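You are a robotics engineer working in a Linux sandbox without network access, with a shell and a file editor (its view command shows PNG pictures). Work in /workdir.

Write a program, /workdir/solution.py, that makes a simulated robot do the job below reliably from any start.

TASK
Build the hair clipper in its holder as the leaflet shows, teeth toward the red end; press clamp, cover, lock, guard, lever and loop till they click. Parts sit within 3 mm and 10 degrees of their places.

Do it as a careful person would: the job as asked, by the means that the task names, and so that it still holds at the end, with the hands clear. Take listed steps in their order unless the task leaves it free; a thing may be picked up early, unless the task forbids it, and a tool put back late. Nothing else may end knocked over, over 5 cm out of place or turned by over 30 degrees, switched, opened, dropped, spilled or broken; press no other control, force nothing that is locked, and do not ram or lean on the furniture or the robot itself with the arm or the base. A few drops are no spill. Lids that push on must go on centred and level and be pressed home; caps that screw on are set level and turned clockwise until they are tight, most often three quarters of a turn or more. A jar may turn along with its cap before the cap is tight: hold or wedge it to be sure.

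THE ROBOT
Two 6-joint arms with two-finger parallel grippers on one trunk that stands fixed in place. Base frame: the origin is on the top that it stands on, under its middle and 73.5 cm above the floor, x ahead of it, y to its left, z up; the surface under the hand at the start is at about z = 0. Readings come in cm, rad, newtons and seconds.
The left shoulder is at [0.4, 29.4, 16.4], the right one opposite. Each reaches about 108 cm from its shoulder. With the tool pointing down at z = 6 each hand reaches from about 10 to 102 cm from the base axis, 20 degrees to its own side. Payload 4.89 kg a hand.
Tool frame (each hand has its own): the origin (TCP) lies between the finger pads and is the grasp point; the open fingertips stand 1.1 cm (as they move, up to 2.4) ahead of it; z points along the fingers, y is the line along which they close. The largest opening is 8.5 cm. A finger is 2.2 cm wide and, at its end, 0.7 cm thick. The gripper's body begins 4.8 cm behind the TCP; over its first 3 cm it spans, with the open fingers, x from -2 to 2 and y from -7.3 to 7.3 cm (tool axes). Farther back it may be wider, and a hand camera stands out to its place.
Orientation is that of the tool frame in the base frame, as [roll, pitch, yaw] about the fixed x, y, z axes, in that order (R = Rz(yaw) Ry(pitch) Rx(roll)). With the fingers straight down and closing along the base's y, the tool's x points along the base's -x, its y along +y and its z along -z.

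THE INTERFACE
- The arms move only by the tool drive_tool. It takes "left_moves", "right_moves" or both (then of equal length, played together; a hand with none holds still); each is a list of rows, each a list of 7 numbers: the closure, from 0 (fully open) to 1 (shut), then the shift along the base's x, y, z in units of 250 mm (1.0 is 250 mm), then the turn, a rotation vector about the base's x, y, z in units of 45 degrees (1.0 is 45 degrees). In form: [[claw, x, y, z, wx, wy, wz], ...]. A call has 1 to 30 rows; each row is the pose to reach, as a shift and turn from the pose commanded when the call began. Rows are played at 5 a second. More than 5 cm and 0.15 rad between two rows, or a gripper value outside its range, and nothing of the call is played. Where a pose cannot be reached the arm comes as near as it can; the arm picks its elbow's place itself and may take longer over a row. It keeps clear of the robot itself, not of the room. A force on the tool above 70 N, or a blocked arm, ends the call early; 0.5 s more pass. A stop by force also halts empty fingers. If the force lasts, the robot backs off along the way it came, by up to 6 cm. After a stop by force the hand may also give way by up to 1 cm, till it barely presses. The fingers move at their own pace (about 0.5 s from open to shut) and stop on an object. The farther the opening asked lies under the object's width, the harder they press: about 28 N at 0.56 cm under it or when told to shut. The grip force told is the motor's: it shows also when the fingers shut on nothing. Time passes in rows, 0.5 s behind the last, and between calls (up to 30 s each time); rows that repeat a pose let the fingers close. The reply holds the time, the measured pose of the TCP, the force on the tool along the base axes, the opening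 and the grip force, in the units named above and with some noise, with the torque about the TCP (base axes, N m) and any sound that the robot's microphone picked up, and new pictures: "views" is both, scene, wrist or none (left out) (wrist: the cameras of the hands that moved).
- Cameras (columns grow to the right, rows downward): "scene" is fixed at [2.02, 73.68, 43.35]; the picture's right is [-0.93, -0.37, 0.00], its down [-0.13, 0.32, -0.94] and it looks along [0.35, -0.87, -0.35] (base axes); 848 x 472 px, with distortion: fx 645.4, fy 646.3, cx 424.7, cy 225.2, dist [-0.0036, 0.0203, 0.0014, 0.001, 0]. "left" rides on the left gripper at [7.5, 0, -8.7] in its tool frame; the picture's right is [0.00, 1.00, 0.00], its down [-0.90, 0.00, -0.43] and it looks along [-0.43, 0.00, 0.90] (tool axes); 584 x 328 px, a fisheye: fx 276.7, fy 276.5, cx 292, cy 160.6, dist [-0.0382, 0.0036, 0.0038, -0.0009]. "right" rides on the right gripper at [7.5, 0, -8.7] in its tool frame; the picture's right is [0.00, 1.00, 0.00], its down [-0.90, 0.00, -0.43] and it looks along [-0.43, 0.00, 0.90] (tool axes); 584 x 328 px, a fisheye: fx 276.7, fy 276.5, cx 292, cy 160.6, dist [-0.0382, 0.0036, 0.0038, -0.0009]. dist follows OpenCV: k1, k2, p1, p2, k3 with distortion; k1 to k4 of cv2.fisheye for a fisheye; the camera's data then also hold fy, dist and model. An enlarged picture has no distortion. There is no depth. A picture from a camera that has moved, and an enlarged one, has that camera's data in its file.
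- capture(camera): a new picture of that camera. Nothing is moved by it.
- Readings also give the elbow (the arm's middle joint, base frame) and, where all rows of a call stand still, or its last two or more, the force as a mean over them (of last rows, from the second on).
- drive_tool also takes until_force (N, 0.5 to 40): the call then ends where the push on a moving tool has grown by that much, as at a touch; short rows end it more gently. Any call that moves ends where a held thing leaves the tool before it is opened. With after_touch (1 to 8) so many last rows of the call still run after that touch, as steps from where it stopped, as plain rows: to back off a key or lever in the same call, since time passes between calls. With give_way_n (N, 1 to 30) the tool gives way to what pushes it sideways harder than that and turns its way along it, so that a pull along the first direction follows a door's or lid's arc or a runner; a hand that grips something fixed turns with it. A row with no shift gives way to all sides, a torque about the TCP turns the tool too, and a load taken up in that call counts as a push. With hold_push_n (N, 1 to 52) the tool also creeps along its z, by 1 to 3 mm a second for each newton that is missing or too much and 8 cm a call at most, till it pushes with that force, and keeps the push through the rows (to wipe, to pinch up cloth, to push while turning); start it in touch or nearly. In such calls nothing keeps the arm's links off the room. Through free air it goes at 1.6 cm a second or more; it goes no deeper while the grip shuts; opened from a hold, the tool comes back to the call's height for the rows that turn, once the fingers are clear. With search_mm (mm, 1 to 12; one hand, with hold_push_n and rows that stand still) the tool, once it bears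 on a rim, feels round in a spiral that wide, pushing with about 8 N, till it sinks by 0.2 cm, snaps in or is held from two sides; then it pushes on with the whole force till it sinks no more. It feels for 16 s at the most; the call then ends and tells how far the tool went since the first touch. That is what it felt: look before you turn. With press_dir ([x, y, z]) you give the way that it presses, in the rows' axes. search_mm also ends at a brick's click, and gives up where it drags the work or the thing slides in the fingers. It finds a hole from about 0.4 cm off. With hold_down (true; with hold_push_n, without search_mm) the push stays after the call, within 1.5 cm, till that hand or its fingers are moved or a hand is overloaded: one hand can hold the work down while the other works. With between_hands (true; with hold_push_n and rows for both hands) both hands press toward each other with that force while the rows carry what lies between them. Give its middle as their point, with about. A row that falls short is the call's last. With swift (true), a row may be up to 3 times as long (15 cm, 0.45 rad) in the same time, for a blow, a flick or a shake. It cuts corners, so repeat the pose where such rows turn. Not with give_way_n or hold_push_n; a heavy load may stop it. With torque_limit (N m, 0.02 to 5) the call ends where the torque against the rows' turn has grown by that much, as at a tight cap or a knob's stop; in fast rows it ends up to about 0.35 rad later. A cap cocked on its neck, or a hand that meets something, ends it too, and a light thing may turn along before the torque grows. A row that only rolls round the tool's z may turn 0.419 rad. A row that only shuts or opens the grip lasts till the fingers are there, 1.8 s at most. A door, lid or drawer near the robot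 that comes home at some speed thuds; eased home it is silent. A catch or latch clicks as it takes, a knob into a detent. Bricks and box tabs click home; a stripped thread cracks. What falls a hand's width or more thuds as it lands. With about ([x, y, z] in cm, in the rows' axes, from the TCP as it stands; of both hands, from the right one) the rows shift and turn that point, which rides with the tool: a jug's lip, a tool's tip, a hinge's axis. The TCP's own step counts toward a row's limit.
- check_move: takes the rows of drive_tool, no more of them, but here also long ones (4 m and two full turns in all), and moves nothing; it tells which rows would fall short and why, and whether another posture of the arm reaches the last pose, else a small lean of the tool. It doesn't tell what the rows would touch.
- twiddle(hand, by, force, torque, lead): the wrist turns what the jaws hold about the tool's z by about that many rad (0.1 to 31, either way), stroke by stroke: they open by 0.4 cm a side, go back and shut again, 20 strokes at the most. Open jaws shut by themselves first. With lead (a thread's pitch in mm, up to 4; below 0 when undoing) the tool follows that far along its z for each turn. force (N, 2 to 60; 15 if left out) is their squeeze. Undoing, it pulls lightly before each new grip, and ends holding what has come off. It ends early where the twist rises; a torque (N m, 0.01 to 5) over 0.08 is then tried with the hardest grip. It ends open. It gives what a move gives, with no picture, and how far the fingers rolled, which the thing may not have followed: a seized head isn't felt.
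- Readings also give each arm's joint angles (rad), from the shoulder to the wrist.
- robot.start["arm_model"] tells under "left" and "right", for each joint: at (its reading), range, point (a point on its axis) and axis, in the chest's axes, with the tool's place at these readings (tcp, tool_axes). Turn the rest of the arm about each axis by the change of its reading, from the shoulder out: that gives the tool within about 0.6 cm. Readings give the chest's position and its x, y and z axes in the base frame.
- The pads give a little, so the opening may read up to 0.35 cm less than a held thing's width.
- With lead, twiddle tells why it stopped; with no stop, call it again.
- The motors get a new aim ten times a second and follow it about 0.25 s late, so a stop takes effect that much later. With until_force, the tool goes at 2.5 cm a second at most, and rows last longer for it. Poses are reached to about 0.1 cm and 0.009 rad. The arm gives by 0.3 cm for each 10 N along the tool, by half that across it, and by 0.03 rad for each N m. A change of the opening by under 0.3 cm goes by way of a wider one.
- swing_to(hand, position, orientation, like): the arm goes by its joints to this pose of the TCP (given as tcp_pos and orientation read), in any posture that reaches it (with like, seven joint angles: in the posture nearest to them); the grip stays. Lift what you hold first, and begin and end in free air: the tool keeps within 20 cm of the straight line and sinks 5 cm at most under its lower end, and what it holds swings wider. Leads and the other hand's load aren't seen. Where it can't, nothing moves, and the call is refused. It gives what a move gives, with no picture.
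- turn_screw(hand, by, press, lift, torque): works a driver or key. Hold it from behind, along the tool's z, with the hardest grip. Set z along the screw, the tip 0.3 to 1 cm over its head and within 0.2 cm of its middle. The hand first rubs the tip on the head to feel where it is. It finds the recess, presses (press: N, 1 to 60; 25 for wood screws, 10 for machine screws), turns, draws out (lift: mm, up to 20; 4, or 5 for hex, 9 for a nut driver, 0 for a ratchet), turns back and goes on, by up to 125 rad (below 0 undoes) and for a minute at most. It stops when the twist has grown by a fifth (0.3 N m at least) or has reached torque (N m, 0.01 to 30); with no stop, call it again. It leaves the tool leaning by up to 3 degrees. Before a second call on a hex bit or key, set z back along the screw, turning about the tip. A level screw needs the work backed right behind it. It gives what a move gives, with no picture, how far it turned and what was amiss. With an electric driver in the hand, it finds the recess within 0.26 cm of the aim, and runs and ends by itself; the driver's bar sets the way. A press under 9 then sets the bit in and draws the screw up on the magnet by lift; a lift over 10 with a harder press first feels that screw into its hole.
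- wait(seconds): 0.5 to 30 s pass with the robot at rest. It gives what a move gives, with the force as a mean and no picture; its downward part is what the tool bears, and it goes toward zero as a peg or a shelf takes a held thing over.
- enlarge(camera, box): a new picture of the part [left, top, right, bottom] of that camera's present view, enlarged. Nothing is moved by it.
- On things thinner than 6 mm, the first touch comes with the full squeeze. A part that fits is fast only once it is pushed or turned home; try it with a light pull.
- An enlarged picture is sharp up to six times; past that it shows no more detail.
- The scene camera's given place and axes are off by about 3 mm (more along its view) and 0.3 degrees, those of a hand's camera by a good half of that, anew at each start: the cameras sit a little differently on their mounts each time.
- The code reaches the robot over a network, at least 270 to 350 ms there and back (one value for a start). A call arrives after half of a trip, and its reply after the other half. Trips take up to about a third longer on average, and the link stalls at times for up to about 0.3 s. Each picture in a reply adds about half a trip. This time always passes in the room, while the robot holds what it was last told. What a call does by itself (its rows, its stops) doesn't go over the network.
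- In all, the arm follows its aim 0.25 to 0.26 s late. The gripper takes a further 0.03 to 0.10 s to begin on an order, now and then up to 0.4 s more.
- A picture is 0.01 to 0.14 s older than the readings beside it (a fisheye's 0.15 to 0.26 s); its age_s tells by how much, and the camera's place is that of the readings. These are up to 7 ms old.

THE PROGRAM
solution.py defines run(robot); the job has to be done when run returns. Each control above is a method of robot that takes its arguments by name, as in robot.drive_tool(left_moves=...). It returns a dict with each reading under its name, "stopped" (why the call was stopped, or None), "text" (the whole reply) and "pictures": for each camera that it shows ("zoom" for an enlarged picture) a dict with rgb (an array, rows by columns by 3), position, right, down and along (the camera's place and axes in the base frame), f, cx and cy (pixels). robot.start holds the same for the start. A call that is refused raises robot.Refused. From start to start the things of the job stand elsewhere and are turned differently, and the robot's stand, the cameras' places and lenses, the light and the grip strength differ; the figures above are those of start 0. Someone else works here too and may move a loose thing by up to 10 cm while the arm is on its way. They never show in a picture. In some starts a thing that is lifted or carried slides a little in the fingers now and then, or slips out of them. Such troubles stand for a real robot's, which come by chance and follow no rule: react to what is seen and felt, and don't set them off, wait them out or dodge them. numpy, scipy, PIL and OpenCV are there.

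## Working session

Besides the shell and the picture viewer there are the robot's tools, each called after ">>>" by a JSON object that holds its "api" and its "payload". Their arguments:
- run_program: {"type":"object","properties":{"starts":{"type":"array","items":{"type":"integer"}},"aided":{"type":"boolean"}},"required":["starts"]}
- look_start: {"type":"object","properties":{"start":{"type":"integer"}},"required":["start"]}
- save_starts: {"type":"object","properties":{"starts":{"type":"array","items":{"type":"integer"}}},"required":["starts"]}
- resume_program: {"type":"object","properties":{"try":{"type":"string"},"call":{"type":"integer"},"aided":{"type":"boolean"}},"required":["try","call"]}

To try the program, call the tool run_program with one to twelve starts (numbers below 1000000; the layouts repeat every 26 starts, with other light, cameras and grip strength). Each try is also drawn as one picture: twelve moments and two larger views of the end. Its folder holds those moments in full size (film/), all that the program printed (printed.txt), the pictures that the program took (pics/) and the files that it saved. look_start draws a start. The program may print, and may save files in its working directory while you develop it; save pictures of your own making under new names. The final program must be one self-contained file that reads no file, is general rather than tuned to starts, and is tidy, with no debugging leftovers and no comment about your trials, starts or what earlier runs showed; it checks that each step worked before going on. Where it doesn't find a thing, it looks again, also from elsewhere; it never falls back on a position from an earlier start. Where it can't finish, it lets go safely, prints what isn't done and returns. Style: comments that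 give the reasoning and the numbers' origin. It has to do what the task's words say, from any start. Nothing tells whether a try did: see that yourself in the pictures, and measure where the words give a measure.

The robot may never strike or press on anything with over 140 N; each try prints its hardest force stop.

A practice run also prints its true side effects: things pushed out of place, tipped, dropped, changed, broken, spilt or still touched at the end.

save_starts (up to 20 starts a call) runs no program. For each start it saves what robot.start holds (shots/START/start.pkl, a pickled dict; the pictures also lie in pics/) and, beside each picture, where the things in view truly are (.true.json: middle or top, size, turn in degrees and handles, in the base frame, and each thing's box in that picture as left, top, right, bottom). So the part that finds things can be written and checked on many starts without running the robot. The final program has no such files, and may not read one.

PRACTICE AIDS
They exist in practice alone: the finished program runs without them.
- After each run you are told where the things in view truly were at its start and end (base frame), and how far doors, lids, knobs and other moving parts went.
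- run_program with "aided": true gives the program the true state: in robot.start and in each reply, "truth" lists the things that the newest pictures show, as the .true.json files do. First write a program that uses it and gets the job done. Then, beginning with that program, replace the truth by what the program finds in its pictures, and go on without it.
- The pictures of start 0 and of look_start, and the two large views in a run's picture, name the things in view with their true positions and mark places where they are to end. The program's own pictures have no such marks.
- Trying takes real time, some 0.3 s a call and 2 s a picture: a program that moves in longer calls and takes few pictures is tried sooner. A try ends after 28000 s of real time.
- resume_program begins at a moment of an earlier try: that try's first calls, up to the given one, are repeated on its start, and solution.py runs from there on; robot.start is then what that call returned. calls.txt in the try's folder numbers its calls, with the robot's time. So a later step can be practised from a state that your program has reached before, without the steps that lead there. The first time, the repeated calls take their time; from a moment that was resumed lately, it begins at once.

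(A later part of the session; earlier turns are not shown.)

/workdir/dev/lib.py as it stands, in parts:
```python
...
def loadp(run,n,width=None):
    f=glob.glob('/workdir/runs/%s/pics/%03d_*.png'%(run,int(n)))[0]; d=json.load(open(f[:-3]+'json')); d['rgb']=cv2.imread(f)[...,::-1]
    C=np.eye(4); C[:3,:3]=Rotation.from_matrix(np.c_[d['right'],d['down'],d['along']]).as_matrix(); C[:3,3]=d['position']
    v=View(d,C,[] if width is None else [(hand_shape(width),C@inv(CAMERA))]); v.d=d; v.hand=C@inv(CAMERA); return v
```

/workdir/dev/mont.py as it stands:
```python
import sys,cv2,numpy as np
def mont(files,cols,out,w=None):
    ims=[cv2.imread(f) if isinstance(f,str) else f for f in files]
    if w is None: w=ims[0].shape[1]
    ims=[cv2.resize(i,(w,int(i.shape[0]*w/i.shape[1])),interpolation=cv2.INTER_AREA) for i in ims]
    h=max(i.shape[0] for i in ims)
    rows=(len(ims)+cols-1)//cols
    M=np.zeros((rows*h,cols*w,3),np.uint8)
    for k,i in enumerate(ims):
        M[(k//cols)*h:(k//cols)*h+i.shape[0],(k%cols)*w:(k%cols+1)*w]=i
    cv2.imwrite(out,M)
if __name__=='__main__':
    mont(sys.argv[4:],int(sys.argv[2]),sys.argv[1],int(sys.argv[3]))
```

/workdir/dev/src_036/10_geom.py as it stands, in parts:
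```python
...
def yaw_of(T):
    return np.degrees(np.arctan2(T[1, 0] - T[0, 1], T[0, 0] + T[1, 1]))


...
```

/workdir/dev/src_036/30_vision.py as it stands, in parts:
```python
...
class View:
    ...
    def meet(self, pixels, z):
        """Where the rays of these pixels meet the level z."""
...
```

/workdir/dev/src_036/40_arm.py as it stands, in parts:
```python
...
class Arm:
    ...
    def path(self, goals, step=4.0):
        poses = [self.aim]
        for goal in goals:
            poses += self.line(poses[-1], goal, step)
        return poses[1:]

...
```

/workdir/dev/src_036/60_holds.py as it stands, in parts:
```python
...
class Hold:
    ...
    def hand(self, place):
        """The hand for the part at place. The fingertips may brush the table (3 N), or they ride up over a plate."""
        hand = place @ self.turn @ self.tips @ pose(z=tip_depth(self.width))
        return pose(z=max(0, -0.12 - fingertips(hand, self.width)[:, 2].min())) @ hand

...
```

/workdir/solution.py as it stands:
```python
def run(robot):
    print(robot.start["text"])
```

>>> {"api": "resume_program", "payload": {"try": "036_start137", "call": 372}}

```text
start 137: the program ran to its end; ended at 785 s after 0 calls; force stops 1, the hardest at 70 N; side effects: clip guard is still touched; picture: runs/039_start137/film.png
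truly, at the start (base frame, cm): open clipper shell middle [46.7, 41.9, 1.7], turned -153.0 degrees; switch slider middle [10.8, 21.4, 0.9], turned 112.0 degrees; circuit board middle [36.6, -9.4, 2.0], turned -120.0 degrees; battery pack middle [34.9, 23.3, 1.0], turned 47.0 degrees; clipper motor middle [21.9, 6.7, 0.9], turned 4.0 degrees; drive block middle [27.0, 23.1, 0.5], turned 138.0 degrees; gold comb plate middle [33.8, -14.3, 1.5], turned -120.0 degrees; steel comb plate middle [30.3, -20.2, 1.6], turned -120.0 degrees; motor clamp middle [21.2, 33.1, 0.8], turned 20.0 degrees; clipper cover middle [39.4, -30.7, 1.0], turned 4.0 degrees; plate lock middle [23.0, -11.8, 0.5], turned -51.0 degrees; grey guard comb middle [12.2, -7.8, 0.9], turned -102.0 degrees; taper lever middle [14.1, 14.7, 0.6], turned -135.0 degrees; hanging loop middle [-0.9, 16.6, 0.5], turned -34.0 degrees; clipper leaflet middle [55.1, 4.7, 13.3], turned -88.0 degrees; practice head leaflet middle [56.4, 72.5, 13.3], turned -90.0 degrees
truly, at the end (base frame, cm): open clipper shell middle [29.3, 6.7, 4.7], turned -89.0 degrees; circuit board middle [30.0, 6.1, 5.0], turned -89.0 degrees; battery pack middle [30.0, 10.4, 4.3], turned -90.0 degrees; clipper motor middle [30.0, 2.8, 4.3], turned -89.0 degrees; drive block middle [30.1, -0.7, 5.0], turned -90.0 degrees; gold comb plate middle [30.1, -1.3, 5.6], turned -90.0 degrees; steel comb plate middle [30.1, -1.4, 5.9], turned -89.0 degrees; motor clamp middle [30.0, 3.0, 4.8], turned 91.0 degrees; clipper cover middle [30.0, 7.3, 5.6], turned -89.0 degrees; plate lock middle [30.1, -0.3, 6.6], turned 90.0 degrees; grey guard comb middle [30.2, -3.0, 6.8], turned -90.0 degrees; taper lever middle [14.1, 14.7, 0.6], turned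 -135.0 degrees; hanging loop middle [-0.9, 16.6, 0.5], turned -34.0 degrees; ribbed rest middle [33.3, -15.2, 0.7], turned -120.0 degrees; clipper leaflet middle [55.1, 4.7, 13.3], turned -88.0 degrees
time: 784.6
left_tcp_pos: [30.19, -2.4, 8.19]
left_orientation: [-3.138, -0.002, 1.576]
left_wrist_force: [0.2, 0.1, 0.8]
left_ft_torque: [0.0, -0.01, 0.01]
left_width: 5.28
left_finger_force: 43.2
left_joint angles: [0.803, 0.215, 0.0, 2.065, 2.274, 1.569, -0.763]
left_elbow: [11.8, 34.86, 57.84]
right_tcp_pos: [14.83, -14.2, 67.06]
right_orientation: [-3.138, 0.0, -2.359]
right_wrist_force: [-0.5, 0.2, 0.1]
right_ft_torque: [0.0, -0.01, 0.02]
right_width: 8.47
right_finger_force: 0.0
right_joint angles: [0.789, -0.131, 0.0, 0.712, 0.581, 1.574, 0.009]
right_elbow: [1.46, -45.15, 58.56]
left joints allow a turn about the tool's z of: [2.269, -3.665]
chest position: [0.0, -0.0, 16.39]
chest axes: [[1.0, 0.0, 0.0], [0.0, 1.0, 0.0], [0.0, 0.0, 1.0]]
head pan, tilt: [0.073, 1.182]
stops so far: 1, the hardest at 70 N
stopped in row 5 (left hand): the force on the tool changed by as much as was asked; the commanded pose now lies on the row's line, as far along as the tool got
```

```bash
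cd /workdir; cat runs/039_start137/printed.txt; cat runs/038_start137/printed.txt
```

```text
time: 784.6
left_tcp_pos: [30.19, -2.4, 8.19]
left_orientation: [-3.138, -0.002, 1.576]
left_wrist_force: [0.2, 0.1, 0.8]
left_ft_torque: [0.0, -0.01, 0.01]
left_width: 5.28
left_finger_force: 43.2
left_joint angles: [0.803, 0.215, 0.0, 2.065, 2.274, 1.569, -0.763]
left_elbow: [11.8, 34.86, 57.84]
right_tcp_pos: [14.83, -14.2, 67.06]
right_orientation: [-3.138, 0.0, -2.359]
right_wrist_force: [-0.5, 0.2, 0.1]
right_ft_torque: [0.0, -0.01, 0.02]
right_width: 8.47
right_finger_force: 0.0
right_joint angles: [0.789, -0.131, 0.0, 0.712, 0.581, 1.574, 0.009]
right_elbow: [1.46, -45.15, 58.56]
left joints allow a turn about the tool's z of: [2.269, -3.665]
chest position: [0.0, -0.0, 16.39]
chest axes: [[1.0, 0.0, 0.0], [0.0, 1.0, 0.0], [0.0, 0.0, 1.0]]
head pan, tilt: [0.073, 1.182]
stops so far: 1, the hardest at 70 N
stopped in row 5 (left hand): the force on the tool changed by as much as was asked; the commanded pose now lies on the row's line, as far along as the tool got
every row is in reach
```

```bash
cd /workdir; ./mk; cmp solution.py dev/clean_038.py && echo same; ls runs | tail -3; cat dev/lg; grep -n "stop" runs/037_start137/log.txt | head
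```

```text
same
037_start137
038_start137
039_start137
#!/bin/bash
# lg run [from-part] : short log
sed -n "/^== ${2:-}/,\$p" runs/$1/log.txt | sed 's/the \(left\|right\) tool went since the first touch/went/; s/it sank and bears again, or is held from two sides/SANK/; s/stopped in row [0-9]* (\(left\|right\) hand)://; s/  */ /g' | cut -c1-${3:-220}
8:      [207 62] stopped in row 10 (left hand): TOUCH [0.0, -0.3, 0.6] 4.58
16:      [275 92] stopped in row 6 (right hand): TOUCH [0.3, -1.2, -0.6] 1.23
24:      [319 116] stopped in row 10 (right hand): TOUCH [0.2, -0.3, -1.0] 2.26
32:      [367 144] stopped in row 5 (right hand): TOUCH [-0.9, -0.1, -0.7] 2.28
33:      [379 154] stopped in row 8 (right hand): TOUCH [0.2, 0.0, 0.9] 2.28
41:      [424 179] stopped in row 9 (right hand): TOUCH [-0.3, -0.5, 0.4] 2.61
49:      [482 214] heard: snap stopped in row 12 (right hand): TOUCH [-0.4, -0.3, 0.0] 3.17
56:      [527 237] stopped in row 9 (right hand): TOUCH [-0.1, 1.0, 1.2] 4.55
57:      [532 240] heard: snap stopped in row 11 (right hand): TOUCH [-1.2, -0.7, -1.4] 4.55
64:      [584 264] stopped in row 17 (right hand): TOUCH [0.0, -0.3, 0.2] 3.41
```

>>> {"api": "run_program", "payload": {"starts": [150,151,152,153,154,155,156,157,158,159,160,166], "aided": false}}

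```text
start 150: the program ran to its end; ended at 1118 s after 532 calls; force stops 0; side effects: none; picture: runs/040_start150/film.png
truly, at the start (base frame, cm): open clipper shell middle [46.1, 38.6, 1.7], turned -62.0 degrees; switch slider middle [20.4, 26.1, 0.9], turned -151.0 degrees; circuit board middle [24.7, -14.8, 2.0], turned -115.0 degrees; battery pack middle [12.7, -4.4, 1.0], turned -160.0 degrees; clipper motor middle [31.6, 34.2, 0.9], turned -44.0 degrees; drive block middle [42.2, 2.0, 0.5], turned 160.0 degrees; gold comb plate middle [22.3, -19.9, 1.5], turned -115.0 degrees; steel comb plate middle [19.4, -26.1, 1.6], turned -115.0 degrees; motor clamp middle [10.6, 17.3, 0.8], turned -70.0 degrees; clipper cover middle [36.4, -20.8, 1.0], turned 69.0 degrees; plate lock middle [48.9, -20.9, 0.5], turned 75.0 degrees; grey guard comb middle [0.0, -12.0, 0.9], turned 75.0 degrees; taper lever middle [30.5, 26.0, 0.6], turned -74.0 degrees; clipper leaflet middle [56.3, 6.5, 13.3], turned -90.0 degrees; practice head leaflet middle [56.4, 72.5, 13.3], turned -90.0 degrees; ribbed rest middle [21.8, -20.8, 0.7], turned -115.0 degrees
truly, at the end (base frame, cm): open clipper shell middle [29.3, 6.7, 4.7], turned -90.0 degrees; circuit board middle [30.0, 6.0, 5.0], turned -90.0 degrees; battery pack middle [30.0, 10.4, 4.4], turned -90.0 degrees; clipper motor middle [30.0, 2.7, 4.3], turned -90.0 degrees; drive block middle [30.0, -0.7, 5.0], turned -89.0 degrees; gold comb plate middle [30.1, -1.3, 5.6], turned -90.0 degrees; steel comb plate middle [30.1, -1.4, 5.9], turned -90.0 degrees; motor clamp middle [30.0, 3.0, 4.8], turned 91.0 degrees; clipper cover middle [30.0, 7.3, 5.6], turned -90.0 degrees; plate lock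 middle [30.0, -0.3, 6.6], turned -89.0 degrees; grey guard comb middle [30.1, -3.0, 6.2], turned -90.0 degrees; taper lever middle [26.9, 3.7, 4.8], turned -90.0 degrees; hanging loop middle [30.0, 15.7, 4.7], turned -90.0 degrees

start 151: the program ran to its end; ended at 1682 s after 780 calls; force stops 1, the hardest at 70 N; side effects: none; picture: runs/040_start151/film.png
truly, at the start (base frame, cm): open clipper shell middle [31.8, 34.2, 1.7], turned -98.0 degrees; switch slider middle [24.2, -18.5, 0.9], turned 117.0 degrees; circuit board middle [11.1, -16.9, 2.0], turned -56.0 degrees; battery pack middle [19.7, 36.8, 1.0], turned 69.0 degrees; clipper motor middle [2.2, 12.6, 0.9], turned -15.0 degrees; drive block middle [10.7, 10.7, 0.5], turned 12.0 degrees; gold comb plate middle [14.3, -21.7, 1.5], turned -56.0 degrees; steel comb plate middle [18.1, -27.3, 1.6], turned -56.0 degrees; motor clamp middle [10.1, 5.1, 0.8], turned -87.0 degrees; clipper cover middle [24.0, -40.3, 1.0], turned -131.0 degrees; plate lock middle [37.4, -25.0, 0.5], turned 50.0 degrees; grey guard comb middle [34.9, -6.2, 0.9], turned 118.0 degrees; taper lever middle [37.0, 16.5, 0.6], turned 132.0 degrees; hanging loop middle [19.3, 23.0, 0.5], turned -38.0 degrees; clipper leaflet middle [50.9, 0.5, 13.3], turned -90.0 degrees; practice head leaflet middle [51.4, 67.5, 13.3], turned -90.0 degrees
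truly, at the end (base frame, cm): open clipper shell middle [24.3, 1.7, 4.7], turned -90.0 degrees; switch slider middle [25.1, 1.0, 4.3], turned 179.0 degrees; circuit board middle [25.0, 1.0, 5.0], turned -90.0 degrees; battery pack middle [25.1, 5.3, 4.4], turned -90.0 degrees; clipper motor middle [25.0, -2.3, 4.3], turned -90.0 degrees; drive block middle [25.1, -5.7, 5.0], turned -90.0 degrees; gold comb plate middle [25.1, -6.4, 5.6], turned -90.0 degrees; steel comb plate middle [25.0, -6.5, 5.9], turned -90.0 degrees; motor clamp middle [25.0, -2.1, 4.8], turned -90.0 degrees; clipper cover middle [25.0, 2.2, 5.6], turned -90.0 degrees; plate lock middle [25.0, -5.4, 6.6], turned 90.0 degrees; grey guard comb middle [25.0, -8.0, 6.2], turned -90.0 degrees; taper lever middle [21.9, -1.4, 4.8], turned -90.0 degrees; hanging loop middle [25.1, 10.6, 4.7], turned -90.0 degrees

start 152: the program ran to its end; ended at 1087 s after 523 calls; force stops 0; side effects: none; picture: runs/040_start152/film.png
truly, at the start (base frame, cm): open clipper shell middle [42.2, 44.1, 1.7], turned -104.0 degrees; switch slider middle [15.9, 15.0, 0.9], turned 53.0 degrees; circuit board middle [28.1, -9.8, 2.0], turned -120.0 degrees; battery pack middle [11.5, 24.7, 1.0], turned -178.0 degrees; clipper motor middle [0.0, 20.7, 0.9], turned 59.0 degrees; drive block middle [28.5, 25.7, 0.5], turned 71.0 degrees; gold comb plate middle [25.3, -14.7, 1.5], turned -120.0 degrees; steel comb plate middle [21.9, -20.6, 1.6], turned -120.0 degrees; motor clamp middle [33.5, 12.2, 0.8], turned -104.0 degrees; clipper cover middle [35.2, -5.7, 1.0], turned -89.0 degrees; plate lock middle [10.1, -8.8, 0.5], turned 167.0 degrees; grey guard comb middle [7.7, 6.8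, 0.9], turned -95.0 degrees; taper lever middle [19.4, 28.9, 0.6], turned -13.0 degrees; hanging loop middle [24.4, 45.3, 0.5], turned -47.0 degrees; clipper leaflet middle [50.7, 3.8, 13.3], turned -87.0 degrees; practice head leaflet middle [51.4, 77.5, 13.3], turned -90.0 degrees
truly, at the end (base frame, cm): open clipper shell middle [24.2, 11.8, 4.7], turned -90.0 degrees; switch slider middle [25.0, 11.2, 4.3], turned 91.0 degrees; circuit board middle [25.0, 11.1, 5.0], turned -89.0 degrees; battery pack middle [24.9, 15.4, 4.4], turned -90.0 degrees; clipper motor middle [25.0, 7.8, 4.3], turned -90.0 degrees; drive block middle [25.1, 4.4, 5.0], turned -89.0 degrees; gold comb plate middle [25.0, 3.7, 5.6], turned -89.0 degrees; steel comb plate middle [25.0, 3.7, 5.9], turned -90.0 degrees; motor clamp middle [25.0, 8.1, 4.8], turned -90.0 degrees; clipper cover middle [24.9, 12.4, 5.6], turned -89.0 degrees; plate lock middle [25.0, 4.8, 6.6], turned 90.0 degrees; grey guard comb middle [25.0, 2.1, 6.2], turned -90.0 degrees; taper lever middle [21.8, 8.7, 4.8], turned -90.0 degrees; hanging loop middle [24.9, 20.7, 4.7], turned -89.0 degrees

start 153: the program ran to its end; ended at 1118 s after 548 calls; force stops 0; side effects: none; picture: runs/040_start153/film.png
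truly, at the start (base frame, cm): open clipper shell middle [24.6, 18.9, 1.7], turned 44.0 degrees; switch slider middle [19.8, -4.1, 0.9], turned -51.0 degrees; circuit board middle [34.0, -22.3, 2.0], turned -90.0 degrees; battery pack middle [58.2, 23.3, 1.0], turned 142.0 degrees; clipper motor middle [6.2, 14.8, 0.9], turned -48.0 degrees; drive block middle [20.9, -13.5, 0.5], turned -99.0 degrees; gold comb plate middle [34.0, -28.0, 1.5], turned -90.0 degrees; steel comb plate middle [34.0, -34.8, 1.6], turned -90.0 degrees; motor clamp middle [14.0, -8.0, 0.8], turned 156.0 degrees; clipper cover middle [43.2, -22.1, 1.0], turned 127.0 degrees; plate lock middle [58.5, -31.1, 0.5], turned -53.0 degrees; grey guard comb middle [23.5, -26.6, 0.9], turned -53.0 degrees; taper lever middle [16.1, 3.2, 0.6], turned 103.0 degrees; hanging loop middle [46.4, 26.6, 0.5], turned -54.0 degrees; clipper leaflet middle [60.9, -4.5, 13.3], turned -90.0 degrees; ribbed rest middle [34.0, -29.0, 0.7], turned -90.0 degrees
truly, at the end (base frame, cm): open clipper shell middle [34.3, -3.2, 4.7], turned -90.0 degrees; switch slider middle [35.0, -3.9, 4.3], turned -1.0 degrees; circuit board middle [35.0, -3.9, 5.0], turned -91.0 degrees; battery pack middle [35.1, 0.4, 4.4], turned -91.0 degrees; clipper motor middle [35.0, -7.2, 4.3], turned -90.0 degrees; drive block middle [35.1, -10.7, 5.0], turned -90.0 degrees; gold comb plate middle [35.0, -11.3, 5.6], turned -90.0 degrees; steel comb plate middle [35.0, -11.4, 5.9], turned -90.0 degrees; motor clamp middle [35.0, -7.0, 4.8], turned -90.0 degrees; clipper cover middle [35.0, -2.7, 5.6], turned -90.0 degrees; plate lock middle [35.0, -10.3, 6.6], turned -90.0 degrees; grey guard comb middle [35.0, -12.9, 6.2],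 turned -90.0 degrees; taper lever middle [31.9, -6.3, 4.8], turned -90.0 degrees; hanging loop middle [35.0, 5.7, 4.7], turned -90.0 degrees

start 154: the program ran to its end; ended at 1358 s after 629 calls; force stops 0; side effects: none; picture: runs/040_start154/film.png
truly, at the start (base frame, cm): open clipper shell middle [30.4, 48.3, 1.7], turned 173.0 degrees; switch slider middle [38.6, 7.2, 0.9], turned -101.0 degrees; circuit board middle [32.4, -12.4, 2.0], turned -80.0 degrees; battery pack middle [13.5, 30.1, 1.0], turned -24.0 degrees; clipper motor middle [22.2, -1.0, 0.9], turned 66.0 degrees; drive block middle [10.6, 15.6, 0.5], turned 143.0 degrees; gold comb plate middle [33.4, -18.0, 1.5], turned -80.0 degrees; steel comb plate middle [34.6, -24.7, 1.6], turned -80.0 degrees; motor clamp middle [19.3, 26.7, 0.8], turned -18.0 degrees; clipper cover middle [21.2, -16.4, 1.0], turned -179.0 degrees; plate lock middle [20.8, -28.7, 0.5], turned 6.0 degrees; grey guard comb middle [42.9, -22.2, 0.9], turned -149.0 degrees; taper lever middle [20.8, 14.0, 0.6], turned 38.0 degrees; hanging loop middle [24.3, 25.5, 0.5], turned 49.0 degrees; clipper leaflet middle [54.1, 10.2, 13.3], turned -92.0 degrees; practice head leaflet middle [56.4, 72.5, 13.3], turned -90.0 degrees
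truly, at the end (base frame, cm): open clipper shell middle [29.3, 6.7, 4.7], turned -90.0 degrees; circuit board middle [30.1, 6.1, 5.0], turned -90.0 degrees; battery pack middle [30.0, 10.4, 4.4], turned -88.0 degrees; clipper motor middle [30.0, 2.8, 4.3], turned -90.0 degrees; drive block middle [30.1, -0.6, 5.0], turned -90.0 degrees; gold comb plate middle [30.1, -1.3, 5.6], turned -90.0 degrees; steel comb plate middle [30.1, -1.4, 5.9], turned -90.0 degrees; motor clamp middle [30.1, 3.0, 4.8], turned 90.0 degrees; clipper cover middle [30.0, 7.3, 5.6], turned -90.0 degrees; plate lock middle [30.1, -0.3, 6.6], turned 90.0 degrees; grey guard comb middle [30.1, -3.0, 6.2], turned -90.0 degrees; taper lever middle [14.1, 12.3, 0.6], turned -109.0 degrees; hanging loop middle [24.3, 25.5, 0.5], turned 49.0 degrees
Stopped: it is not to be found where a hand can get at it. Not built in: lever, loop

start 155: the program ran to its end; ended at 1262 s after 514 calls; force stops 0; side effects: none; picture: runs/040_start155/film.png
truly, at the start (base frame, cm): open clipper shell middle [23.8, 15.3, 1.7], turned 57.0 degrees; switch slider middle [3.1, 16.9, 0.9], turned -104.0 degrees; circuit board middle [31.8, -16.8, 2.0], turned -123.0 degrees; battery pack middle [18.9, 39.2, 1.0], turned -103.0 degrees; clipper motor middle [20.6, -0.9, 0.9], turned -86.0 degrees; drive block middle [52.2, -28.1, 0.5], turned 141.0 degrees; gold comb plate middle [28.7, -21.6, 1.5], turned -123.0 degrees; steel comb plate middle [25.0, -27.2, 1.6], turned -123.0 degrees; motor clamp middle [9.9, -3.2, 0.8], turned -167.0 degrees; clipper cover middle [40.1, -6.9, 1.0], turned 81.0 degrees; plate lock middle [15.8, 0.3, 0.5], turned 173.0 degrees; grey guard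 comb middle [16.5, -37.1, 0.9], turned 16.0 degrees; taper lever middle [40.3, 4.3, 0.6], turned 12.0 degrees; hanging loop middle [3.5, 9.6, 0.5], turned 80.0 degrees; clipper leaflet middle [56.6, -0.8, 13.3], turned -90.0 degrees; practice head leaflet middle [56.4, 67.5, 13.3], turned -90.0 degrees
truly, at the end (base frame, cm): open clipper shell middle [29.3, 1.8, 4.7], turned -91.0 degrees; switch slider middle [30.0, 1.2, 4.3], turned -91.0 degrees; circuit board middle [30.0, 1.1, 5.0], turned -90.0 degrees; battery pack middle [30.0, 5.5, 4.4], turned -91.0 degrees; clipper motor middle [29.9, -2.1, 4.3], turned -91.0 degrees; drive block middle [29.9, -5.6, 5.0], turned -91.0 degrees; gold comb plate middle [29.9, -6.3, 5.6], turned -91.0 degrees; steel comb plate middle [29.9, -6.4, 5.9], turned -91.0 degrees; motor clamp middle [30.0, -2.0, 4.8], turned -91.0 degrees; clipper cover middle [30.0, 2.3, 5.6], turned -91.0 degrees; plate lock middle [30.0, -5.3, 6.6], turned -91.0 degrees; grey guard comb middle [6.5, -40.1, 0.9], turned -3.0 degrees; taper lever middle [40.3, 4.3, 0.6], turned 12.0 degrees; hanging loop middle [3.5, 9.6, 0.5], turned 80.0 degrees
Stopped: it is nowhere to be seen. Not built in: guard, lever, loop

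start 156: the program ran to its end; ended at 1063 s after 538 calls; force stops 0; side effects: none; picture: runs/040_start156/film.png
truly, at the start (base frame, cm): open clipper shell middle [52.5, 25.4, 1.7], turned -164.0 degrees; switch slider middle [35.3, 14.6, 0.9], turned -106.0 degrees; circuit board middle [21.4, -25.0, 2.0], turned -73.0 degrees; battery pack middle [26.3, -14.7, 1.0], turned 99.0 degrees; clipper motor middle [44.0, -10.0, 0.9], turned -25.0 degrees; drive block middle [18.1, -10.9, 0.5], turned -77.0 degrees; gold comb plate middle [23.1, -30.4, 1.5], turned -73.0 degrees; steel comb plate middle [25.1, -36.9, 1.6], turned -73.0 degrees; motor clamp middle [31.2, 7.5, 0.8], turned -18.0 degrees; clipper cover middle [41.1, -36.8, 1.0], turned -123.0 degrees; plate lock middle [29.5, -47.7, 0.5], turned -117.0 degrees; grey guard comb middle [45.3, -23.8, 0.9], turned 85.0 degrees; taper lever middle [33.1, 22.4, 0.6], turned -147.0 degrees; hanging loop middle [20.6, 19.3, 0.5], turned 55.0 degrees; clipper leaflet middle [60.9, -9.5, 13.3], turned -90.0 degrees; ribbed rest middle [23.4, -31.3, 0.7], turned -73.0 degrees
truly, at the end (base frame, cm): open clipper shell middle [34.3, -8.3, 4.7], turned -89.0 degrees; circuit board middle [35.0, -9.0, 5.0], turned -88.0 degrees; battery pack middle [34.9, -4.6, 4.4], turned -90.0 degrees; clipper motor middle [35.0, -12.2, 4.3], turned -89.0 degrees; drive block middle [35.0, -15.7, 5.0], turned -90.0 degrees; gold comb plate middle [35.1, -16.3, 5.6], turned -90.0 degrees; steel comb plate middle [35.0, -16.4, 5.9], turned -89.0 degrees; motor clamp middle [35.0, -12.0, 4.8], turned -89.0 degrees; clipper cover middle [35.0, -7.7, 5.6], turned -89.0 degrees; plate lock middle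 [35.0, -15.3, 6.6], turned -89.0 degrees; grey guard comb middle [35.1, -18.0, 6.2], turned -89.0 degrees; taper lever middle [31.9, -11.4, 4.8], turned -90.0 degrees; hanging loop middle [34.9, 0.7, 4.7], turned -90.0 degrees

start 157: the program ran to its end; ended at 1082 s after 554 calls; force stops 0; side effects: none; picture: runs/040_start157/film.png
truly, at the start (base frame, cm): open clipper shell middle [22.8, 28.3, 1.7], turned 17.0 degrees; switch slider middle [14.9, -8.3, 0.9], turned 16.0 degrees; circuit board middle [38.0, -28.9, 2.0], turned -60.0 degrees; battery pack middle [33.7, 16.9, 1.0], turned 39.0 degrees; clipper motor middle [21.4, 0.7, 0.9], turned 101.0 degrees; drive block middle [54.8, -37.3, 0.5], turned -134.0 degrees; gold comb plate middle [40.9, -33.8, 1.5], turned -60.0 degrees; steel comb plate middle [44.3, -39.7, 1.6], turned -60.0 degrees; motor clamp middle [41.3, 18.3, 0.8], turned -119.0 degrees; clipper cover middle [45.1, -14.4, 1.0], turned 68.0 degrees; plate lock middle [13.3, -14.8, 0.5], turned 146.0 degrees; grey guard comb middle [23.6, -17.6, 0.9], turned 116.0 degrees; taper lever middle [25.2, 8.3, 0.6], turned -104.0 degrees; hanging loop middle [44.4, 7.1, 0.5], turned 47.0 degrees; clipper leaflet middle [60.9, -9.5, 13.3], turned -90.0 degrees; ribbed rest middle [41.4, -34.7, 0.7], turned -60.0 degrees
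truly, at the end (base frame, cm): open clipper shell middle [34.3, -8.2, 4.7], turned -90.0 degrees; switch slider middle [35.0, -8.8, 4.3], turned 90.0 degrees; circuit board middle [35.0, -8.9, 5.0], turned -90.0 degrees; battery pack middle [35.0, -4.6, 4.4], turned -90.0 degrees; clipper motor middle [34.9, -12.1, 4.3], turned -90.0 degrees; drive block middle [35.0, -15.6, 5.0], turned -90.0 degrees; gold comb plate middle [35.0, -16.2, 5.6], turned -90.0 degrees; steel comb plate middle [34.9, -16.3, 5.9], turned -90.0 degrees; motor clamp middle [35.0, -11.9, 4.8], turned 90.0 degrees; clipper cover middle [35.0, -7.6, 5.6], turned -90.0 degrees; plate lock middle [34.9, -15.2, 6.6], turned -90.0 degrees; grey guard comb middle [34.9, -17.9, 6.2], turned -91.0 degrees; taper lever middle [31.8, -11.2, 4.8], turned -91.0 degrees; hanging loop middle [35.0, 0.7, 4.7], turned -90.0 degrees

start 158: the program ran to its end; ended at 1253 s after 601 calls; force stops 0; side effects: none; picture: runs/040_start158/film.png
truly, at the start (base frame, cm): open clipper shell middle [32.2, 37.2, 1.7], turned -122.0 degrees; switch slider middle [21.9, 6.8, 0.9], turned -115.0 degrees; circuit board middle [30.2, -23.2, 2.0], turned -92.0 degrees; battery pack middle [39.8, 1.9, 1.0], turned 59.0 degrees; drive block middle [34.9, -44.3, 0.5], turned -59.0 degrees; gold comb plate middle [30.1, -28.9, 1.5], turned -92.0 degrees; steel comb plate middle [29.9, -35.7, 1.6], turned -92.0 degrees; motor clamp middle [39.0, 12.3, 0.8], turned 12.0 degrees; clipper cover middle [47.2, -29.6, 1.0], turned 109.0 degrees; plate lock middle [11.3, -18.5, 0.5], turned -133.0 degrees; grey guard comb middle [19.7, -33.9, 0.9], turned 159.0 degrees; taper lever middle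 [13.3, -11.2, 0.6], turned -14.0 degrees; hanging loop middle [20.3, 13.5, 0.5], turned 62.0 degrees; clipper leaflet middle [54.5, 2.7, 13.3], turned -91.0 degrees; ribbed rest middle [30.0, -29.9, 0.7], turned -92.0 degrees
truly, at the end (base frame, cm): open clipper shell middle [29.3, -3.3, 4.7], turned -90.0 degrees; switch slider middle [30.1, -4.0, 4.3], turned 0.0 degrees; circuit board middle [30.0, -4.0, 5.0], turned -91.0 degrees; battery pack middle [30.0, 0.3, 4.4], turned -90.0 degrees; clipper motor middle [30.0, -7.3, 4.3], turned -90.0 degrees; drive block middle [30.0, -10.7, 5.0], turned -91.0 degrees; gold comb plate middle [29.9, -11.4, 5.6], turned -91.0 degrees; steel comb plate middle [30.0, -11.4, 5.9], turned -90.0 degrees; motor clamp middle [30.0, -7.1, 4.8], turned 89.0 degrees; clipper cover middle [30.0, -2.8, 5.6], turned -90.0 degrees; plate lock middle [30.0, -10.4, 6.6], turned -91.0 degrees; grey guard comb middle [30.0, -13.0, 6.2], turned -90.0 degrees; taper lever middle [26.9, -6.3, 4.8], turned -90.0 degrees; hanging loop middle [30.1, 5.6, 4.7], turned -90.0 degrees

start 159: the program ran to its end; ended at 944 s after 462 calls; force stops 0; side effects: none; picture: runs/040_start159/film.png
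truly, at the start (base frame, cm): open clipper shell middle [39.8, 23.9, 1.7], turned -118.0 degrees; switch slider middle [45.8, 6.6, 0.9], turned -162.0 degrees; circuit board middle [26.0, -24.2, 2.0], turned -95.0 degrees; battery pack middle [18.1, 0.6, 1.0], turned 147.0 degrees; clipper motor middle [26.5, 17.1, 0.9], turned 21.0 degrees; drive block middle [45.5, -5.1, 0.5], turned -34.0 degrees; gold comb plate middle [25.5, -29.9, 1.5], turned -95.0 degrees; steel comb plate middle [24.8, -36.7, 1.6], turned -95.0 degrees; motor clamp middle [21.9, 5.8, 0.8], turned 90.0 degrees; clipper cover middle [15.7, -16.2, 1.0], turned -115.0 degrees; plate lock middle [45.5, -12.2, 0.5], turned -29.0 degrees; grey guard comb middle [35.6, -43.9, 0.9], turned 100.0 degrees; taper lever middle [26.0, -4.4, 0.6], turned 90.0 degrees; hanging loop middle [37.0, 10.6, 0.5], turned -37.0 degrees; clipper leaflet middle [59.6, -2.2, 13.3], turned -92.0 degrees
truly, at the end (base frame, cm): open clipper shell middle [34.3, -3.3, 4.7], turned -90.0 degrees; circuit board middle [35.0, -4.0, 5.0], turned -90.0 degrees; battery pack middle [35.1, 0.4, 4.4], turned -90.0 degrees; clipper motor middle [35.0, -7.2, 4.3], turned -90.0 degrees; drive block middle [34.9, -10.7, 5.0], turned -90.0 degrees; gold comb plate middle [34.9, -11.3, 5.6], turned -90.0 degrees; steel comb plate middle [35.0, -11.4, 5.9], turned -90.0 degrees; motor clamp middle [35.0, -7.0, 4.8], turned 90.0 degrees; clipper cover middle [35.0, -2.7, 5.6], turned -90.0 degrees; plate lock middle [34.9, -10.3, 6.6], turned -90.0 degrees; grey guard comb middle [34.9, -13.0, 6.2], turned -91.0 degrees; taper lever middle [31.8, -6.3, 4.8], turned -91.0 degrees; hanging loop middle [35.0, 5.6, 4.7], turned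 -90.0 degrees

start 160: the program ran to its end; ended at 1041 s after 511 calls; force stops 1, the hardest at 70 N; side effects: none; picture: runs/040_start160/film.png
truly, at the start (base frame, cm): open clipper shell middle [53.5, 34.4, 1.7], turned -130.0 degrees; switch slider middle [18.4, 30.4, 0.9], turned -37.0 degrees; circuit board middle [25.9, -13.6, 2.0], turned -63.0 degrees; battery pack middle [31.9, 25.1, 1.0], turned 76.0 degrees; clipper motor middle [23.2, 9.1, 0.9], turned 6.0 degrees; gold comb plate middle [28.5, -18.6, 1.5], turned -63.0 degrees; steel comb plate middle [31.6, -24.7, 1.6], turned -63.0 degrees; motor clamp middle [26.6, -2.0, 0.8], turned -50.0 degrees; clipper cover middle [41.5, -26.4, 1.0], turned 109.0 degrees; plate lock middle [39.5, -15.5, 0.5], turned 2.0 degrees; grey guard comb middle [18.0, -23.4, 0.9], turned 76.0 degrees; taper lever middle [38.3, 22.5, 0.6], turned 91.0 degrees; hanging loop middle [44.3, -5.9, 0.5], turned 149.0 degrees; clipper leaflet middle [59.5, -4.4, 13.3], turned -89.0 degrees; practice head leaflet middle [61.4, 67.5, 13.3], turned -90.0 degrees; pink claw clip middle [34.0, 62.0, 1.5], turned -82.0 degrees
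truly, at the end (base frame, cm): open clipper shell middle [34.2, 1.7, 4.7], turned -90.0 degrees; circuit board middle [35.0, 1.0, 5.0], turned -90.0 degrees; battery pack middle [34.9, 5.3, 4.4], turned -90.0 degrees; clipper motor middle [34.9, -2.3, 4.3], turned -90.0 degrees; drive block middle [35.0, -5.7, 5.0], turned -90.0 degrees; gold comb plate middle [34.8, -6.3, 5.6], turned -92.0 degrees; steel comb plate middle [34.9, -6.4, 5.9], turned -91.0 degrees; motor clamp middle [34.9, -2.1, 4.8], turned -90.0 degrees; clipper cover middle [34.9, 2.2, 5.6], turned -90.0 degrees; plate lock middle [34.9, -5.4, 6.6], turned -90.0 degrees; grey guard comb middle [34.9, -8.0, 6.2], turned -89.0 degrees; taper lever middle [31.8, -1.4, 4.8], turned -90.0 degrees; hanging loop middle [35.0, 10.6, 4.7], turned -90.0 degrees

start 166: the program ran to its end; ended at 1005 s after 466 calls; force stops 0; side effects: none; picture: runs/040_start166/film.png
truly, at the start (base frame, cm): open clipper shell middle [32.8, 24.2, 1.7], turned -90.0 degrees; switch slider middle [46.8, 19.0, 0.9], turned -64.0 degrees; circuit board middle [28.7, -25.8, 2.0], turned -101.0 degrees; battery pack middle [24.7, 31.9, 1.0], turned -85.0 degrees; clipper motor middle [22.6, 25.0, 0.9], turned 179.0 degrees; drive block middle [15.7, -2.1, 0.5], turned -96.0 degrees; gold comb plate middle [27.6, -31.4, 1.5], turned -101.0 degrees; steel comb plate middle [26.3, -38.0, 1.6], turned -101.0 degrees; motor clamp middle [13.7, -20.6, 0.8], turned -91.0 degrees; clipper cover middle [16.9, -12.6, 1.0], turned -178.0 degrees; plate lock middle [16.5, -31.9, 0.5], turned -43.0 degrees; grey guard comb middle [18.2, -39.0, 0.9], turned 33.0 degrees; taper lever middle [27.9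, 11.7, 0.6], turned -145.0 degrees; hanging loop middle [38.3, 5.9, 0.5], turned -130.0 degrees; clipper leaflet middle [53.5, -4.5, 13.3], turned -91.0 degrees
truly, at the end (base frame, cm): open clipper shell middle [29.2, -3.2, 4.7], turned -90.0 degrees; circuit board middle [30.0, -3.9, 5.0], turned -89.0 degrees; battery pack middle [30.0, 0.5, 4.4], turned -91.0 degrees; clipper motor middle [30.0, -7.2, 4.3], turned -90.0 degrees; drive block middle [29.9, -10.5, 5.0], turned -90.0 degrees; gold comb plate middle [30.0, -11.2, 5.6], turned -90.0 degrees; steel comb plate middle [29.9, -11.4, 5.9], turned -90.0 degrees; motor clamp middle [29.9, -6.9, 4.8], turned 90.0 degrees; clipper cover middle [30.0, -2.6, 5.6], turned -90.0 degrees; plate lock middle [29.9, -10.2, 6.6], turned -90.0 degrees; grey guard comb middle [29.9, -12.9, 6.2], turned -90.0 degrees; taper lever middle [26.8, -6.2, 4.8], turned -90.0 degrees; hanging loop middle [30.0, 5.7, 4.7], turned -90.0 degrees
```

```bash
cd /workdir; cp solution.py dev/clean_040.py; rm -rf dev/src_040; cp -r src dev/src_040; cat > dev/calls.py <<'EOF'
import sys,glob,json,os
import numpy as np
run=sys.argv[1]; a=int(sys.argv[2]) if len(sys.argv)>2 else 1; b=int(sys.argv[3]) if len(sys.argv)>3 else 9999
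L=[l.split() for l in open('/workdir/runs/%s/calls.txt'%run)]
t=[float(l[1]) for l in L]; s=''
for i,l in enumerate(L):
    if not a<=int(l[0])<=b: continue
    s+='%s%s%.1f '%(l[0],{'drive_tool':':','enlarge':'E','capture':'C','check_move':'k'}.get(l[3],l[3]),t[i]-(t[i-1] if i else 0))
print(s)
EOF
cat > dev/where.py <<'EOF'
from lib import *
run=sys.argv[1]; a=int(sys.argv[2]); b=int(sys.argv[3]) if len(sys.argv)>3 else 9999
for f in sorted(glob.glob('runs/%s/pics/*.png'%run)):
    n=int(os.path.basename(f)[:3])
    if a<=n<=b and n:
        v=loadp(run,n,8.5); print(n,'hand',v.hand[:3,3].round(1),round(yaw_of(v.hand)),'lean %.0f'%np.degrees(np.arccos(min(1,v.hand[2,2]))),'at',v.meet(v.size/2,0.8)[:2].round(1),end=' | ')
EOF
python3 dev/calls.py 040_start154 470; python3 dev/where.py 040_start154 470; echo; python3 dev/calls.py 040_start155 440;  python3 dev/where.py 040_start155 440
```

```text
470:1.5 471:1.0 472:1.5 473:1.0 474:1.1 475:1.0 476:1.0 477:1.4 478E0.4 479:2.3 480k0.4 481:3.3 482:3.9 483:1.5 484:2.0 485k0.4 486:4.7 487E0.3 488:4.4 489E0.4 490:5.3 491E0.3 492E1.1 493:7.3 494:1.2 495E0.4 496E0.9 497:4.5 498:5.9 499E0.3 500E1.0 501:7.2 502:1.3 503E0.3 504E0.9 505k1.1 506:7.5 507:4.2 508E0.3 509k1.2 510:4.1 511E0.3 512:2.2 513k0.4 514:7.2 515:1.2 516E0.3 517:5.0 518E0.3 519:7.5 520:1.3 521E0.4 522E0.9 523:7.2 524:1.3 525E0.3 526E0.9 527:4.1 528:5.9 529E0.3 530E1.0 531:7.2 532:1.3 533E0.4 534E1.1 535k0.6 536:4.9 537E0.4 538k1.1 539:4.2 540E0.3 541:2.2 542k0.4 543:7.2 544:1.2 545E0.4 546:8.0 547:1.8 548E0.3 549:5.3 550E0.3 551E1.1 552:7.4 553:1.2 554E0.4 555E1.1 556:4.5 557:5.9 558E0.4 559E1.0 560:7.3 561:1.2 562E0.3 563E1.0 564k1.1 565:6.8 566E0.3 567:5.3 568E0.4 569:7.5 570:1.3 571E0.3 572E0.8 573:7.3 574:1.3 575E0.3 576E1.0 577:4.1 578:5.9 579E0.4 580E1.2 581:7.3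 582:1.3 583E0.3 584E0.9 585k0.7 586:5.3 587E0.3 588:8.0 589:1.6 590E0.4 591:5.2 592E0.4 593E1.2 594:7.3 595:1.3 596E0.3 597E1.2 598:4.4 599:5.9 600E0.4 601E0.8 602:7.4 603:1.4 604E0.3 605E0.8 606k1.6 607:5.4 608E0.3 609:4.1 610E0.3 611:5.1 612E0.3 613E0.9 614:7.3 615:1.2 616E0.3 617E0.7 618:4.0 619:5.9 620E0.4 621E1.0 622:7.4 623:1.3 624E0.3 625E1.0 626k0.8 627:5.5 628E0.3 629:7.3 
474 hand [27.1 18.6 33.9] 0 lean 0 at [26.6 -1.3] | 476 hand [27.  -7.5 33.9] 0 lean 0 at [26.7 12.1] | 479 hand [ 43.2 -21.7  12.2] -148 lean 0 at [ 43.  -21.7] | 483 hand [ 43.5 -21.9   5.3] -148 lean 0 at [ 42.9 -22.2] | 488 hand [ 43.5 -22.    2.2] -148 lean 0 at [ 42.6 -22.4] | 490 hand [30.  -2.3  9.8] -90 lean 0 at [29.9 -8.5] | 509 hand [27.  18.6 33.9] 0 lean 0 at [26.6 -1.5] | 511 hand [27.2 -7.4 33.8] 0 lean 0 at [26.9 12. ] | 514 hand [20.8 14.1 12.6] 37 lean 0 at [20.7 13.8] | 517 hand [20.8 13.9  5. ] 38 lean 0 at [20.8 13.8] | 526 hand [20.8 14.   2.5] 38 lean 0 at [20.8 13.9] | 535 hand [17.5  8.6 12.4] -52 lean 0 at [16.8  9.2] | 538 hand [11.1  9.1 34. ] 0 lean 0 at [15.7  8.8] | 540 hand [25.2  8.1 49.9] 90 lean 0 at [12.6 10.2] | 541 hand [25.2  8.1 49.9] 90 lean 0 at [54.7  8.5] | 544 hand [34.2 46.  50.1] -90 lean 0 at [10.2 36.9] | 545 hand [34.2 46.  50.1] -90 lean 0 at [51.2 36.7] | 548 hand [25.  -8.2 50.1] -91 lean 0 at [ 12.5 -10. ] | 549 hand [25.  -8.2 50.1] -91 lean 0 at [54.7 -8.6] | 552 hand [ 34.1 -38.7  50. ] 89 lean 0 at [  9.4 -39.8] | 553 hand [ 34.1 -38.7  50. ] 89 lean 0 at [ 51.9 -39.1] | 557 hand [13.6 12.1 12.4] -22 lean 0 at [14.1 12. ] | 561 hand [13.6 12.3  4.9] -22 lean 0 at [14.2 12.1] | 566 hand [13.6 12.2 12.5] 158 lean 0 at [14.4 11.9] | 568 hand [14.3  6.  33.9] 89 lean 0 at [14.2 10.7] | 571 hand [25.1 -8.3 50. ] -91 lean 0 at [ 12.4 -10.1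] | 572 hand [25.1 -8.3 50. ] -91 lean 0 at [54.6 -8.8] | 575 hand [ 34.1 -38.6  50. ] 89 lean 0 at [  9.4 -39.7] | 576 hand [ 34.1 -38.6  50. ] 89 lean 0 at [ 52. -39.] | 579 hand [25.2  8.1 50. ] 90 lean 0 at [12.6 10.3] | 580 hand [25.2  8.1 50. ] 90 lean 0 at [54.7  8.7] | 584 hand [34.1 46.  50. ] -90 lean 0 at [10.4 37.2] | 585 hand [34.1 46.  50. ] -90 lean 0 at [51.2 36.6] | 588 hand [13.7 12.4 12.5] -22 lean 0 at [13.9 12. ] | 591 hand [13.6 12.6  4.8] -21 lean 0 at [14.  12.2] | 596 hand [13.8 12.5 12.4] 159 lean 0 at [14.6 12.2] | 599 hand [ 8.4 12.3 33.9] 0 lean 0 at [12.9 12. ] | 601 hand [25.2  8.2 50. ] 90 lean 0 at [12.5 10.2] | 602 hand [25.2  8.2 50. ] 90 lean 0 at [54.4  8.8] | 605 hand [34.1 45.9 50. ] -90 lean 0 at [10.3 36.9] | 606 hand [34.1 45.9 49.9] -90 lean 0 at [51.2 36.5] | 610 hand [25.1 -8.3 50.1] -91 lean 0 at [ 12.2 -10. ] | 611 hand [25.1 -8.3 50.1] -91 lean 0 at [54.4 -8.8] | 614 hand [ 34.  -38.7  50. ] 89 lean 0 at [  9.3 -39.6] | 615 hand [ 34.  -38.7  50. ] 89 lean 0 at [ 51.9 -39.1] | 618 hand [13.6 12.  12.5] 157 lean 0 at [14.5 11.7] | 620 hand [14.3  5.9 34. ] 89 lean 0 at [14.2 10.5] | 623 hand [25.  -8.2 50.1] -91 lean 0 at [ 12.1 -10.1] | 624 hand [25.  -8.2 50.1] -91 lean 0 at [54.4 -8.8] | 627 hand [ 34.1 -38.7  50.1] 89 lean 0 at [  9.4 -39.6] | 628 hand [ 34.1 -38.7  50.1] 89 lean 0 at [ 51.8 -39.1] | 631 hand [25.1  8.1 49.9] 90 lean 0 at [12.4 10.2] | 632 hand [25.1  8.1 49.9] 90 lean 0 at [54.5  8.6] | 636 hand [34.2 45.9 49.9] -90 lean 0 at [10.4 37. ] | 637 hand [34.2 45.9 49.9] -90 lean 0 at [51.3 36.8] | 640 hand [13.9 12.3 12.3] 161 lean 0 at [14.9 12.1] | 643 hand [ 8.5 12.1 33.9] 0 lean 0 at [13.1 11.9] | 645 hand [25.1  8.  50. ] 90 lean 0 at [12.6 10.3] | 646 hand [25.1  8.  50. ] 90 lean 0 at [54.5  8.7] | 649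 hand [34.1 46.  50.1] -90 lean 0 at [10.4 37. ] | 650 hand [34.1 46.  50.1] -90 lean 0 at [51.1 36.6] | 653 hand [25.1 -8.1 50. ] -91 lean 0 at [ 12.2 -10. ] | 654 hand [25.1 -8.1 50. ] -91 lean 0 at [54.4 -8.8] | 657 hand [ 34.  -38.7  50. ] 89 lean 0 at [  9.5 -39.5] | 658 hand [ 34.  -38.7  50. ] 89 lean 0 at [ 51.9 -39.1] | 661 hand [32.7 -4.  12.4] -20 lean 0 at [33.2 -3.8] | 664 hand [27.4 -3.9 34. ] -1 lean 0 at [31.8 -3.9] | 666 hand [25.1 -8.2 50. ] -91 lean 0 at [ 12.2 -10.2] | 667 hand [25.1 -8.2 50. ] -91 lean 0 at [54.5 -9. ] | 670 hand [ 34.1 -38.7  50. ] 89 lean 0 at [  9.4 -39.7] | 671 hand [ 34.1 -38.7  50. ] 89 lean 0 at [ 51.9 -39. ] | 674 hand [25.2  8.1 50. ] 90 lean 0 at [12.6 10.2] | 675 hand [25.2  8.1 50. ] 90 lean 0 at [54.7  8.6] | 678 hand [34.1 45.9 50. ] -90 lean 0 at [10.5 37. ] | 679 hand [34.1 45.9 50. ] -90 lean 0 at [51.2 36.5] | 682 hand [13.4 12.6 12.4] 158 lean 0 at [14.6 12.1] | 
440:7.5 441E0.3 442:7.1 443E0.4 444E3.9 445:8.6 446:1.4 447E0.4 448E3.3 449:4.8 450:6.0 451E0.4 452E3.6 453:7.7 454:1.4 455E0.5 456E3.1 457:5.0 458k0.5 459:7.1 460:1.5 461E0.4 462:6.5 463:7.0 464E0.4 465:8.2 466:2.5 467E0.4 468E3.8 469:8.8 470:1.3 471E0.5 472E3.8 473:5.0 474:5.9 475E0.4 476E3.6 477:7.7 478:1.3 479E0.4 480E3.6 481:4.7 482k0.5 483:5.8 484E0.4 485:5.8 486:1.1 487:1.2 488:1.1 489:1.0 490:1.2 491:1.1 492:1.2 493:1.1 494:1.0 495:1.2 496:4.3 497E0.5 498:9.0 499:1.2 500E0.4 501E3.8 502:8.8 503:1.3 504E0.4 505E3.4 506:5.0 507:5.9 508E0.5 509E3.6 510:7.5 511:1.4 512E0.4 513E3.1 514:4.4 
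445 hand [ 26.9 -12.6  34. ] -1 lean 1 at [26.3  6.9] | 447 hand [26.9 13.3 34.1] 0 lean 0 at [25.8 -7. ] | 452 hand [ 21.7 -36.3  10.9] -164 lean 30 at [ 17.6 -37.2] | 460 hand [ 21.3 -35.8  10.8] -164 lean 29 at [ 16.9 -36.9] | 465 hand [ 17.6 -36.8   5.1] 16 lean 46 at [ 16.9 -37.2] | 478 hand [ 17.1 -37.    2.3] 16 lean 45 at [ 17.2 -37. ] | 485 hand [ 26.9 -12.7  33.9] 0 lean 0 at [26.1  6.8] | 487 hand [27.  13.3 33.8] 0 lean 0 at [26.2 -7.2] | 489 hand [ 14.4 -31.5  33.9] 0 lean 0 at [ 18.3 -31.8] | 491 hand [25.  -8.2 49.9] -90 lean 0 at [11.7 -9.4] | 492 hand [25.  -8.2 49.9] -90 lean 0 at [54.1 -7.9] | 495 hand [ 33.9 -38.6  49.9] 90 lean 0 at [ 10.  -39.9] | 496 hand [ 33.9 -38.6  49.9] 90 lean 0 at [ 52.6 -38.9] | 499 hand [25.1  8.  50. ] 90 lean 0 at [12.8  9.4] | 500 hand [25.1  8.  50. ] 90 lean 0 at [55.  8.] | 504 hand [34.1 45.9 49.9] -90 lean 1 at [10.1 37.4] | 505 hand [34.1 45.9 49.9] -90 lean 1 at [51.2 37. ] | 510 hand [ 7.1 11.4  7. ] 57 lean 59 at [1.4 2. ] | 513 hand [11.4 -7.1 33.9] 135 lean 0 at [2.4 2.7] | 516 hand [25.  -8.2 50. ] -90 lean 1 at [11.6 -9.3] | 517 hand [25.  -8.2 50. ] -90 lean 0 at [53.9 -7.9] | 521 hand [ 33.9 -38.7  49.9] 90 lean 0 at [  9.9 -40. ] | 522 hand [ 33.8 -38.7  49.9] 90 lean 0 at [ 52.4 -38.9] | 525 hand [25.1  8.  50.1] 90 lean 0 at [12.8  9.4] | 526 hand [25.1  8.  50.1] 90 lean 0 at [55.1  8. ] | 529 hand [34.1 45.8 50. ] -90 lean 0 at [10.1 37.4] | 530 hand [34.1 45.8 50. ] -90 lean 0 at [51.  36.9] | 534 hand [19.9 19.8  7. ] 58 lean 60 at [14.2 10.7] | 548 hand [14.3  5.5 34. ] 90 lean 0 at [14.8  9.5] | 551 hand [24.9 -8.1 50. ] -90 lean 0 at [11.7 -9.4] | 552 hand [24.9 -8.1 50. ] -90 lean 0 at [53.8 -8.1] | 555 hand [ 33.8 -38.7  50. ] 90 lean 0 at [ 10. -40.] | 556 hand [ 33.8 -38.7  50. ] 90 lean 0 at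 [ 52.5 -39. ] | 559 hand [25.1  7.9 50. ] 90 lean 1 at [12.7  9.4] | 560 hand [25.1  7.9 50. ] 90 lean 1 at [54.9  7.9] | 563 hand [34.1 45.8 49.9] -90 lean 0 at [10.3 37.4] | 564 hand [34.1 45.8 49.9] -90 lean 0 at [51.2 37.1] | 
```

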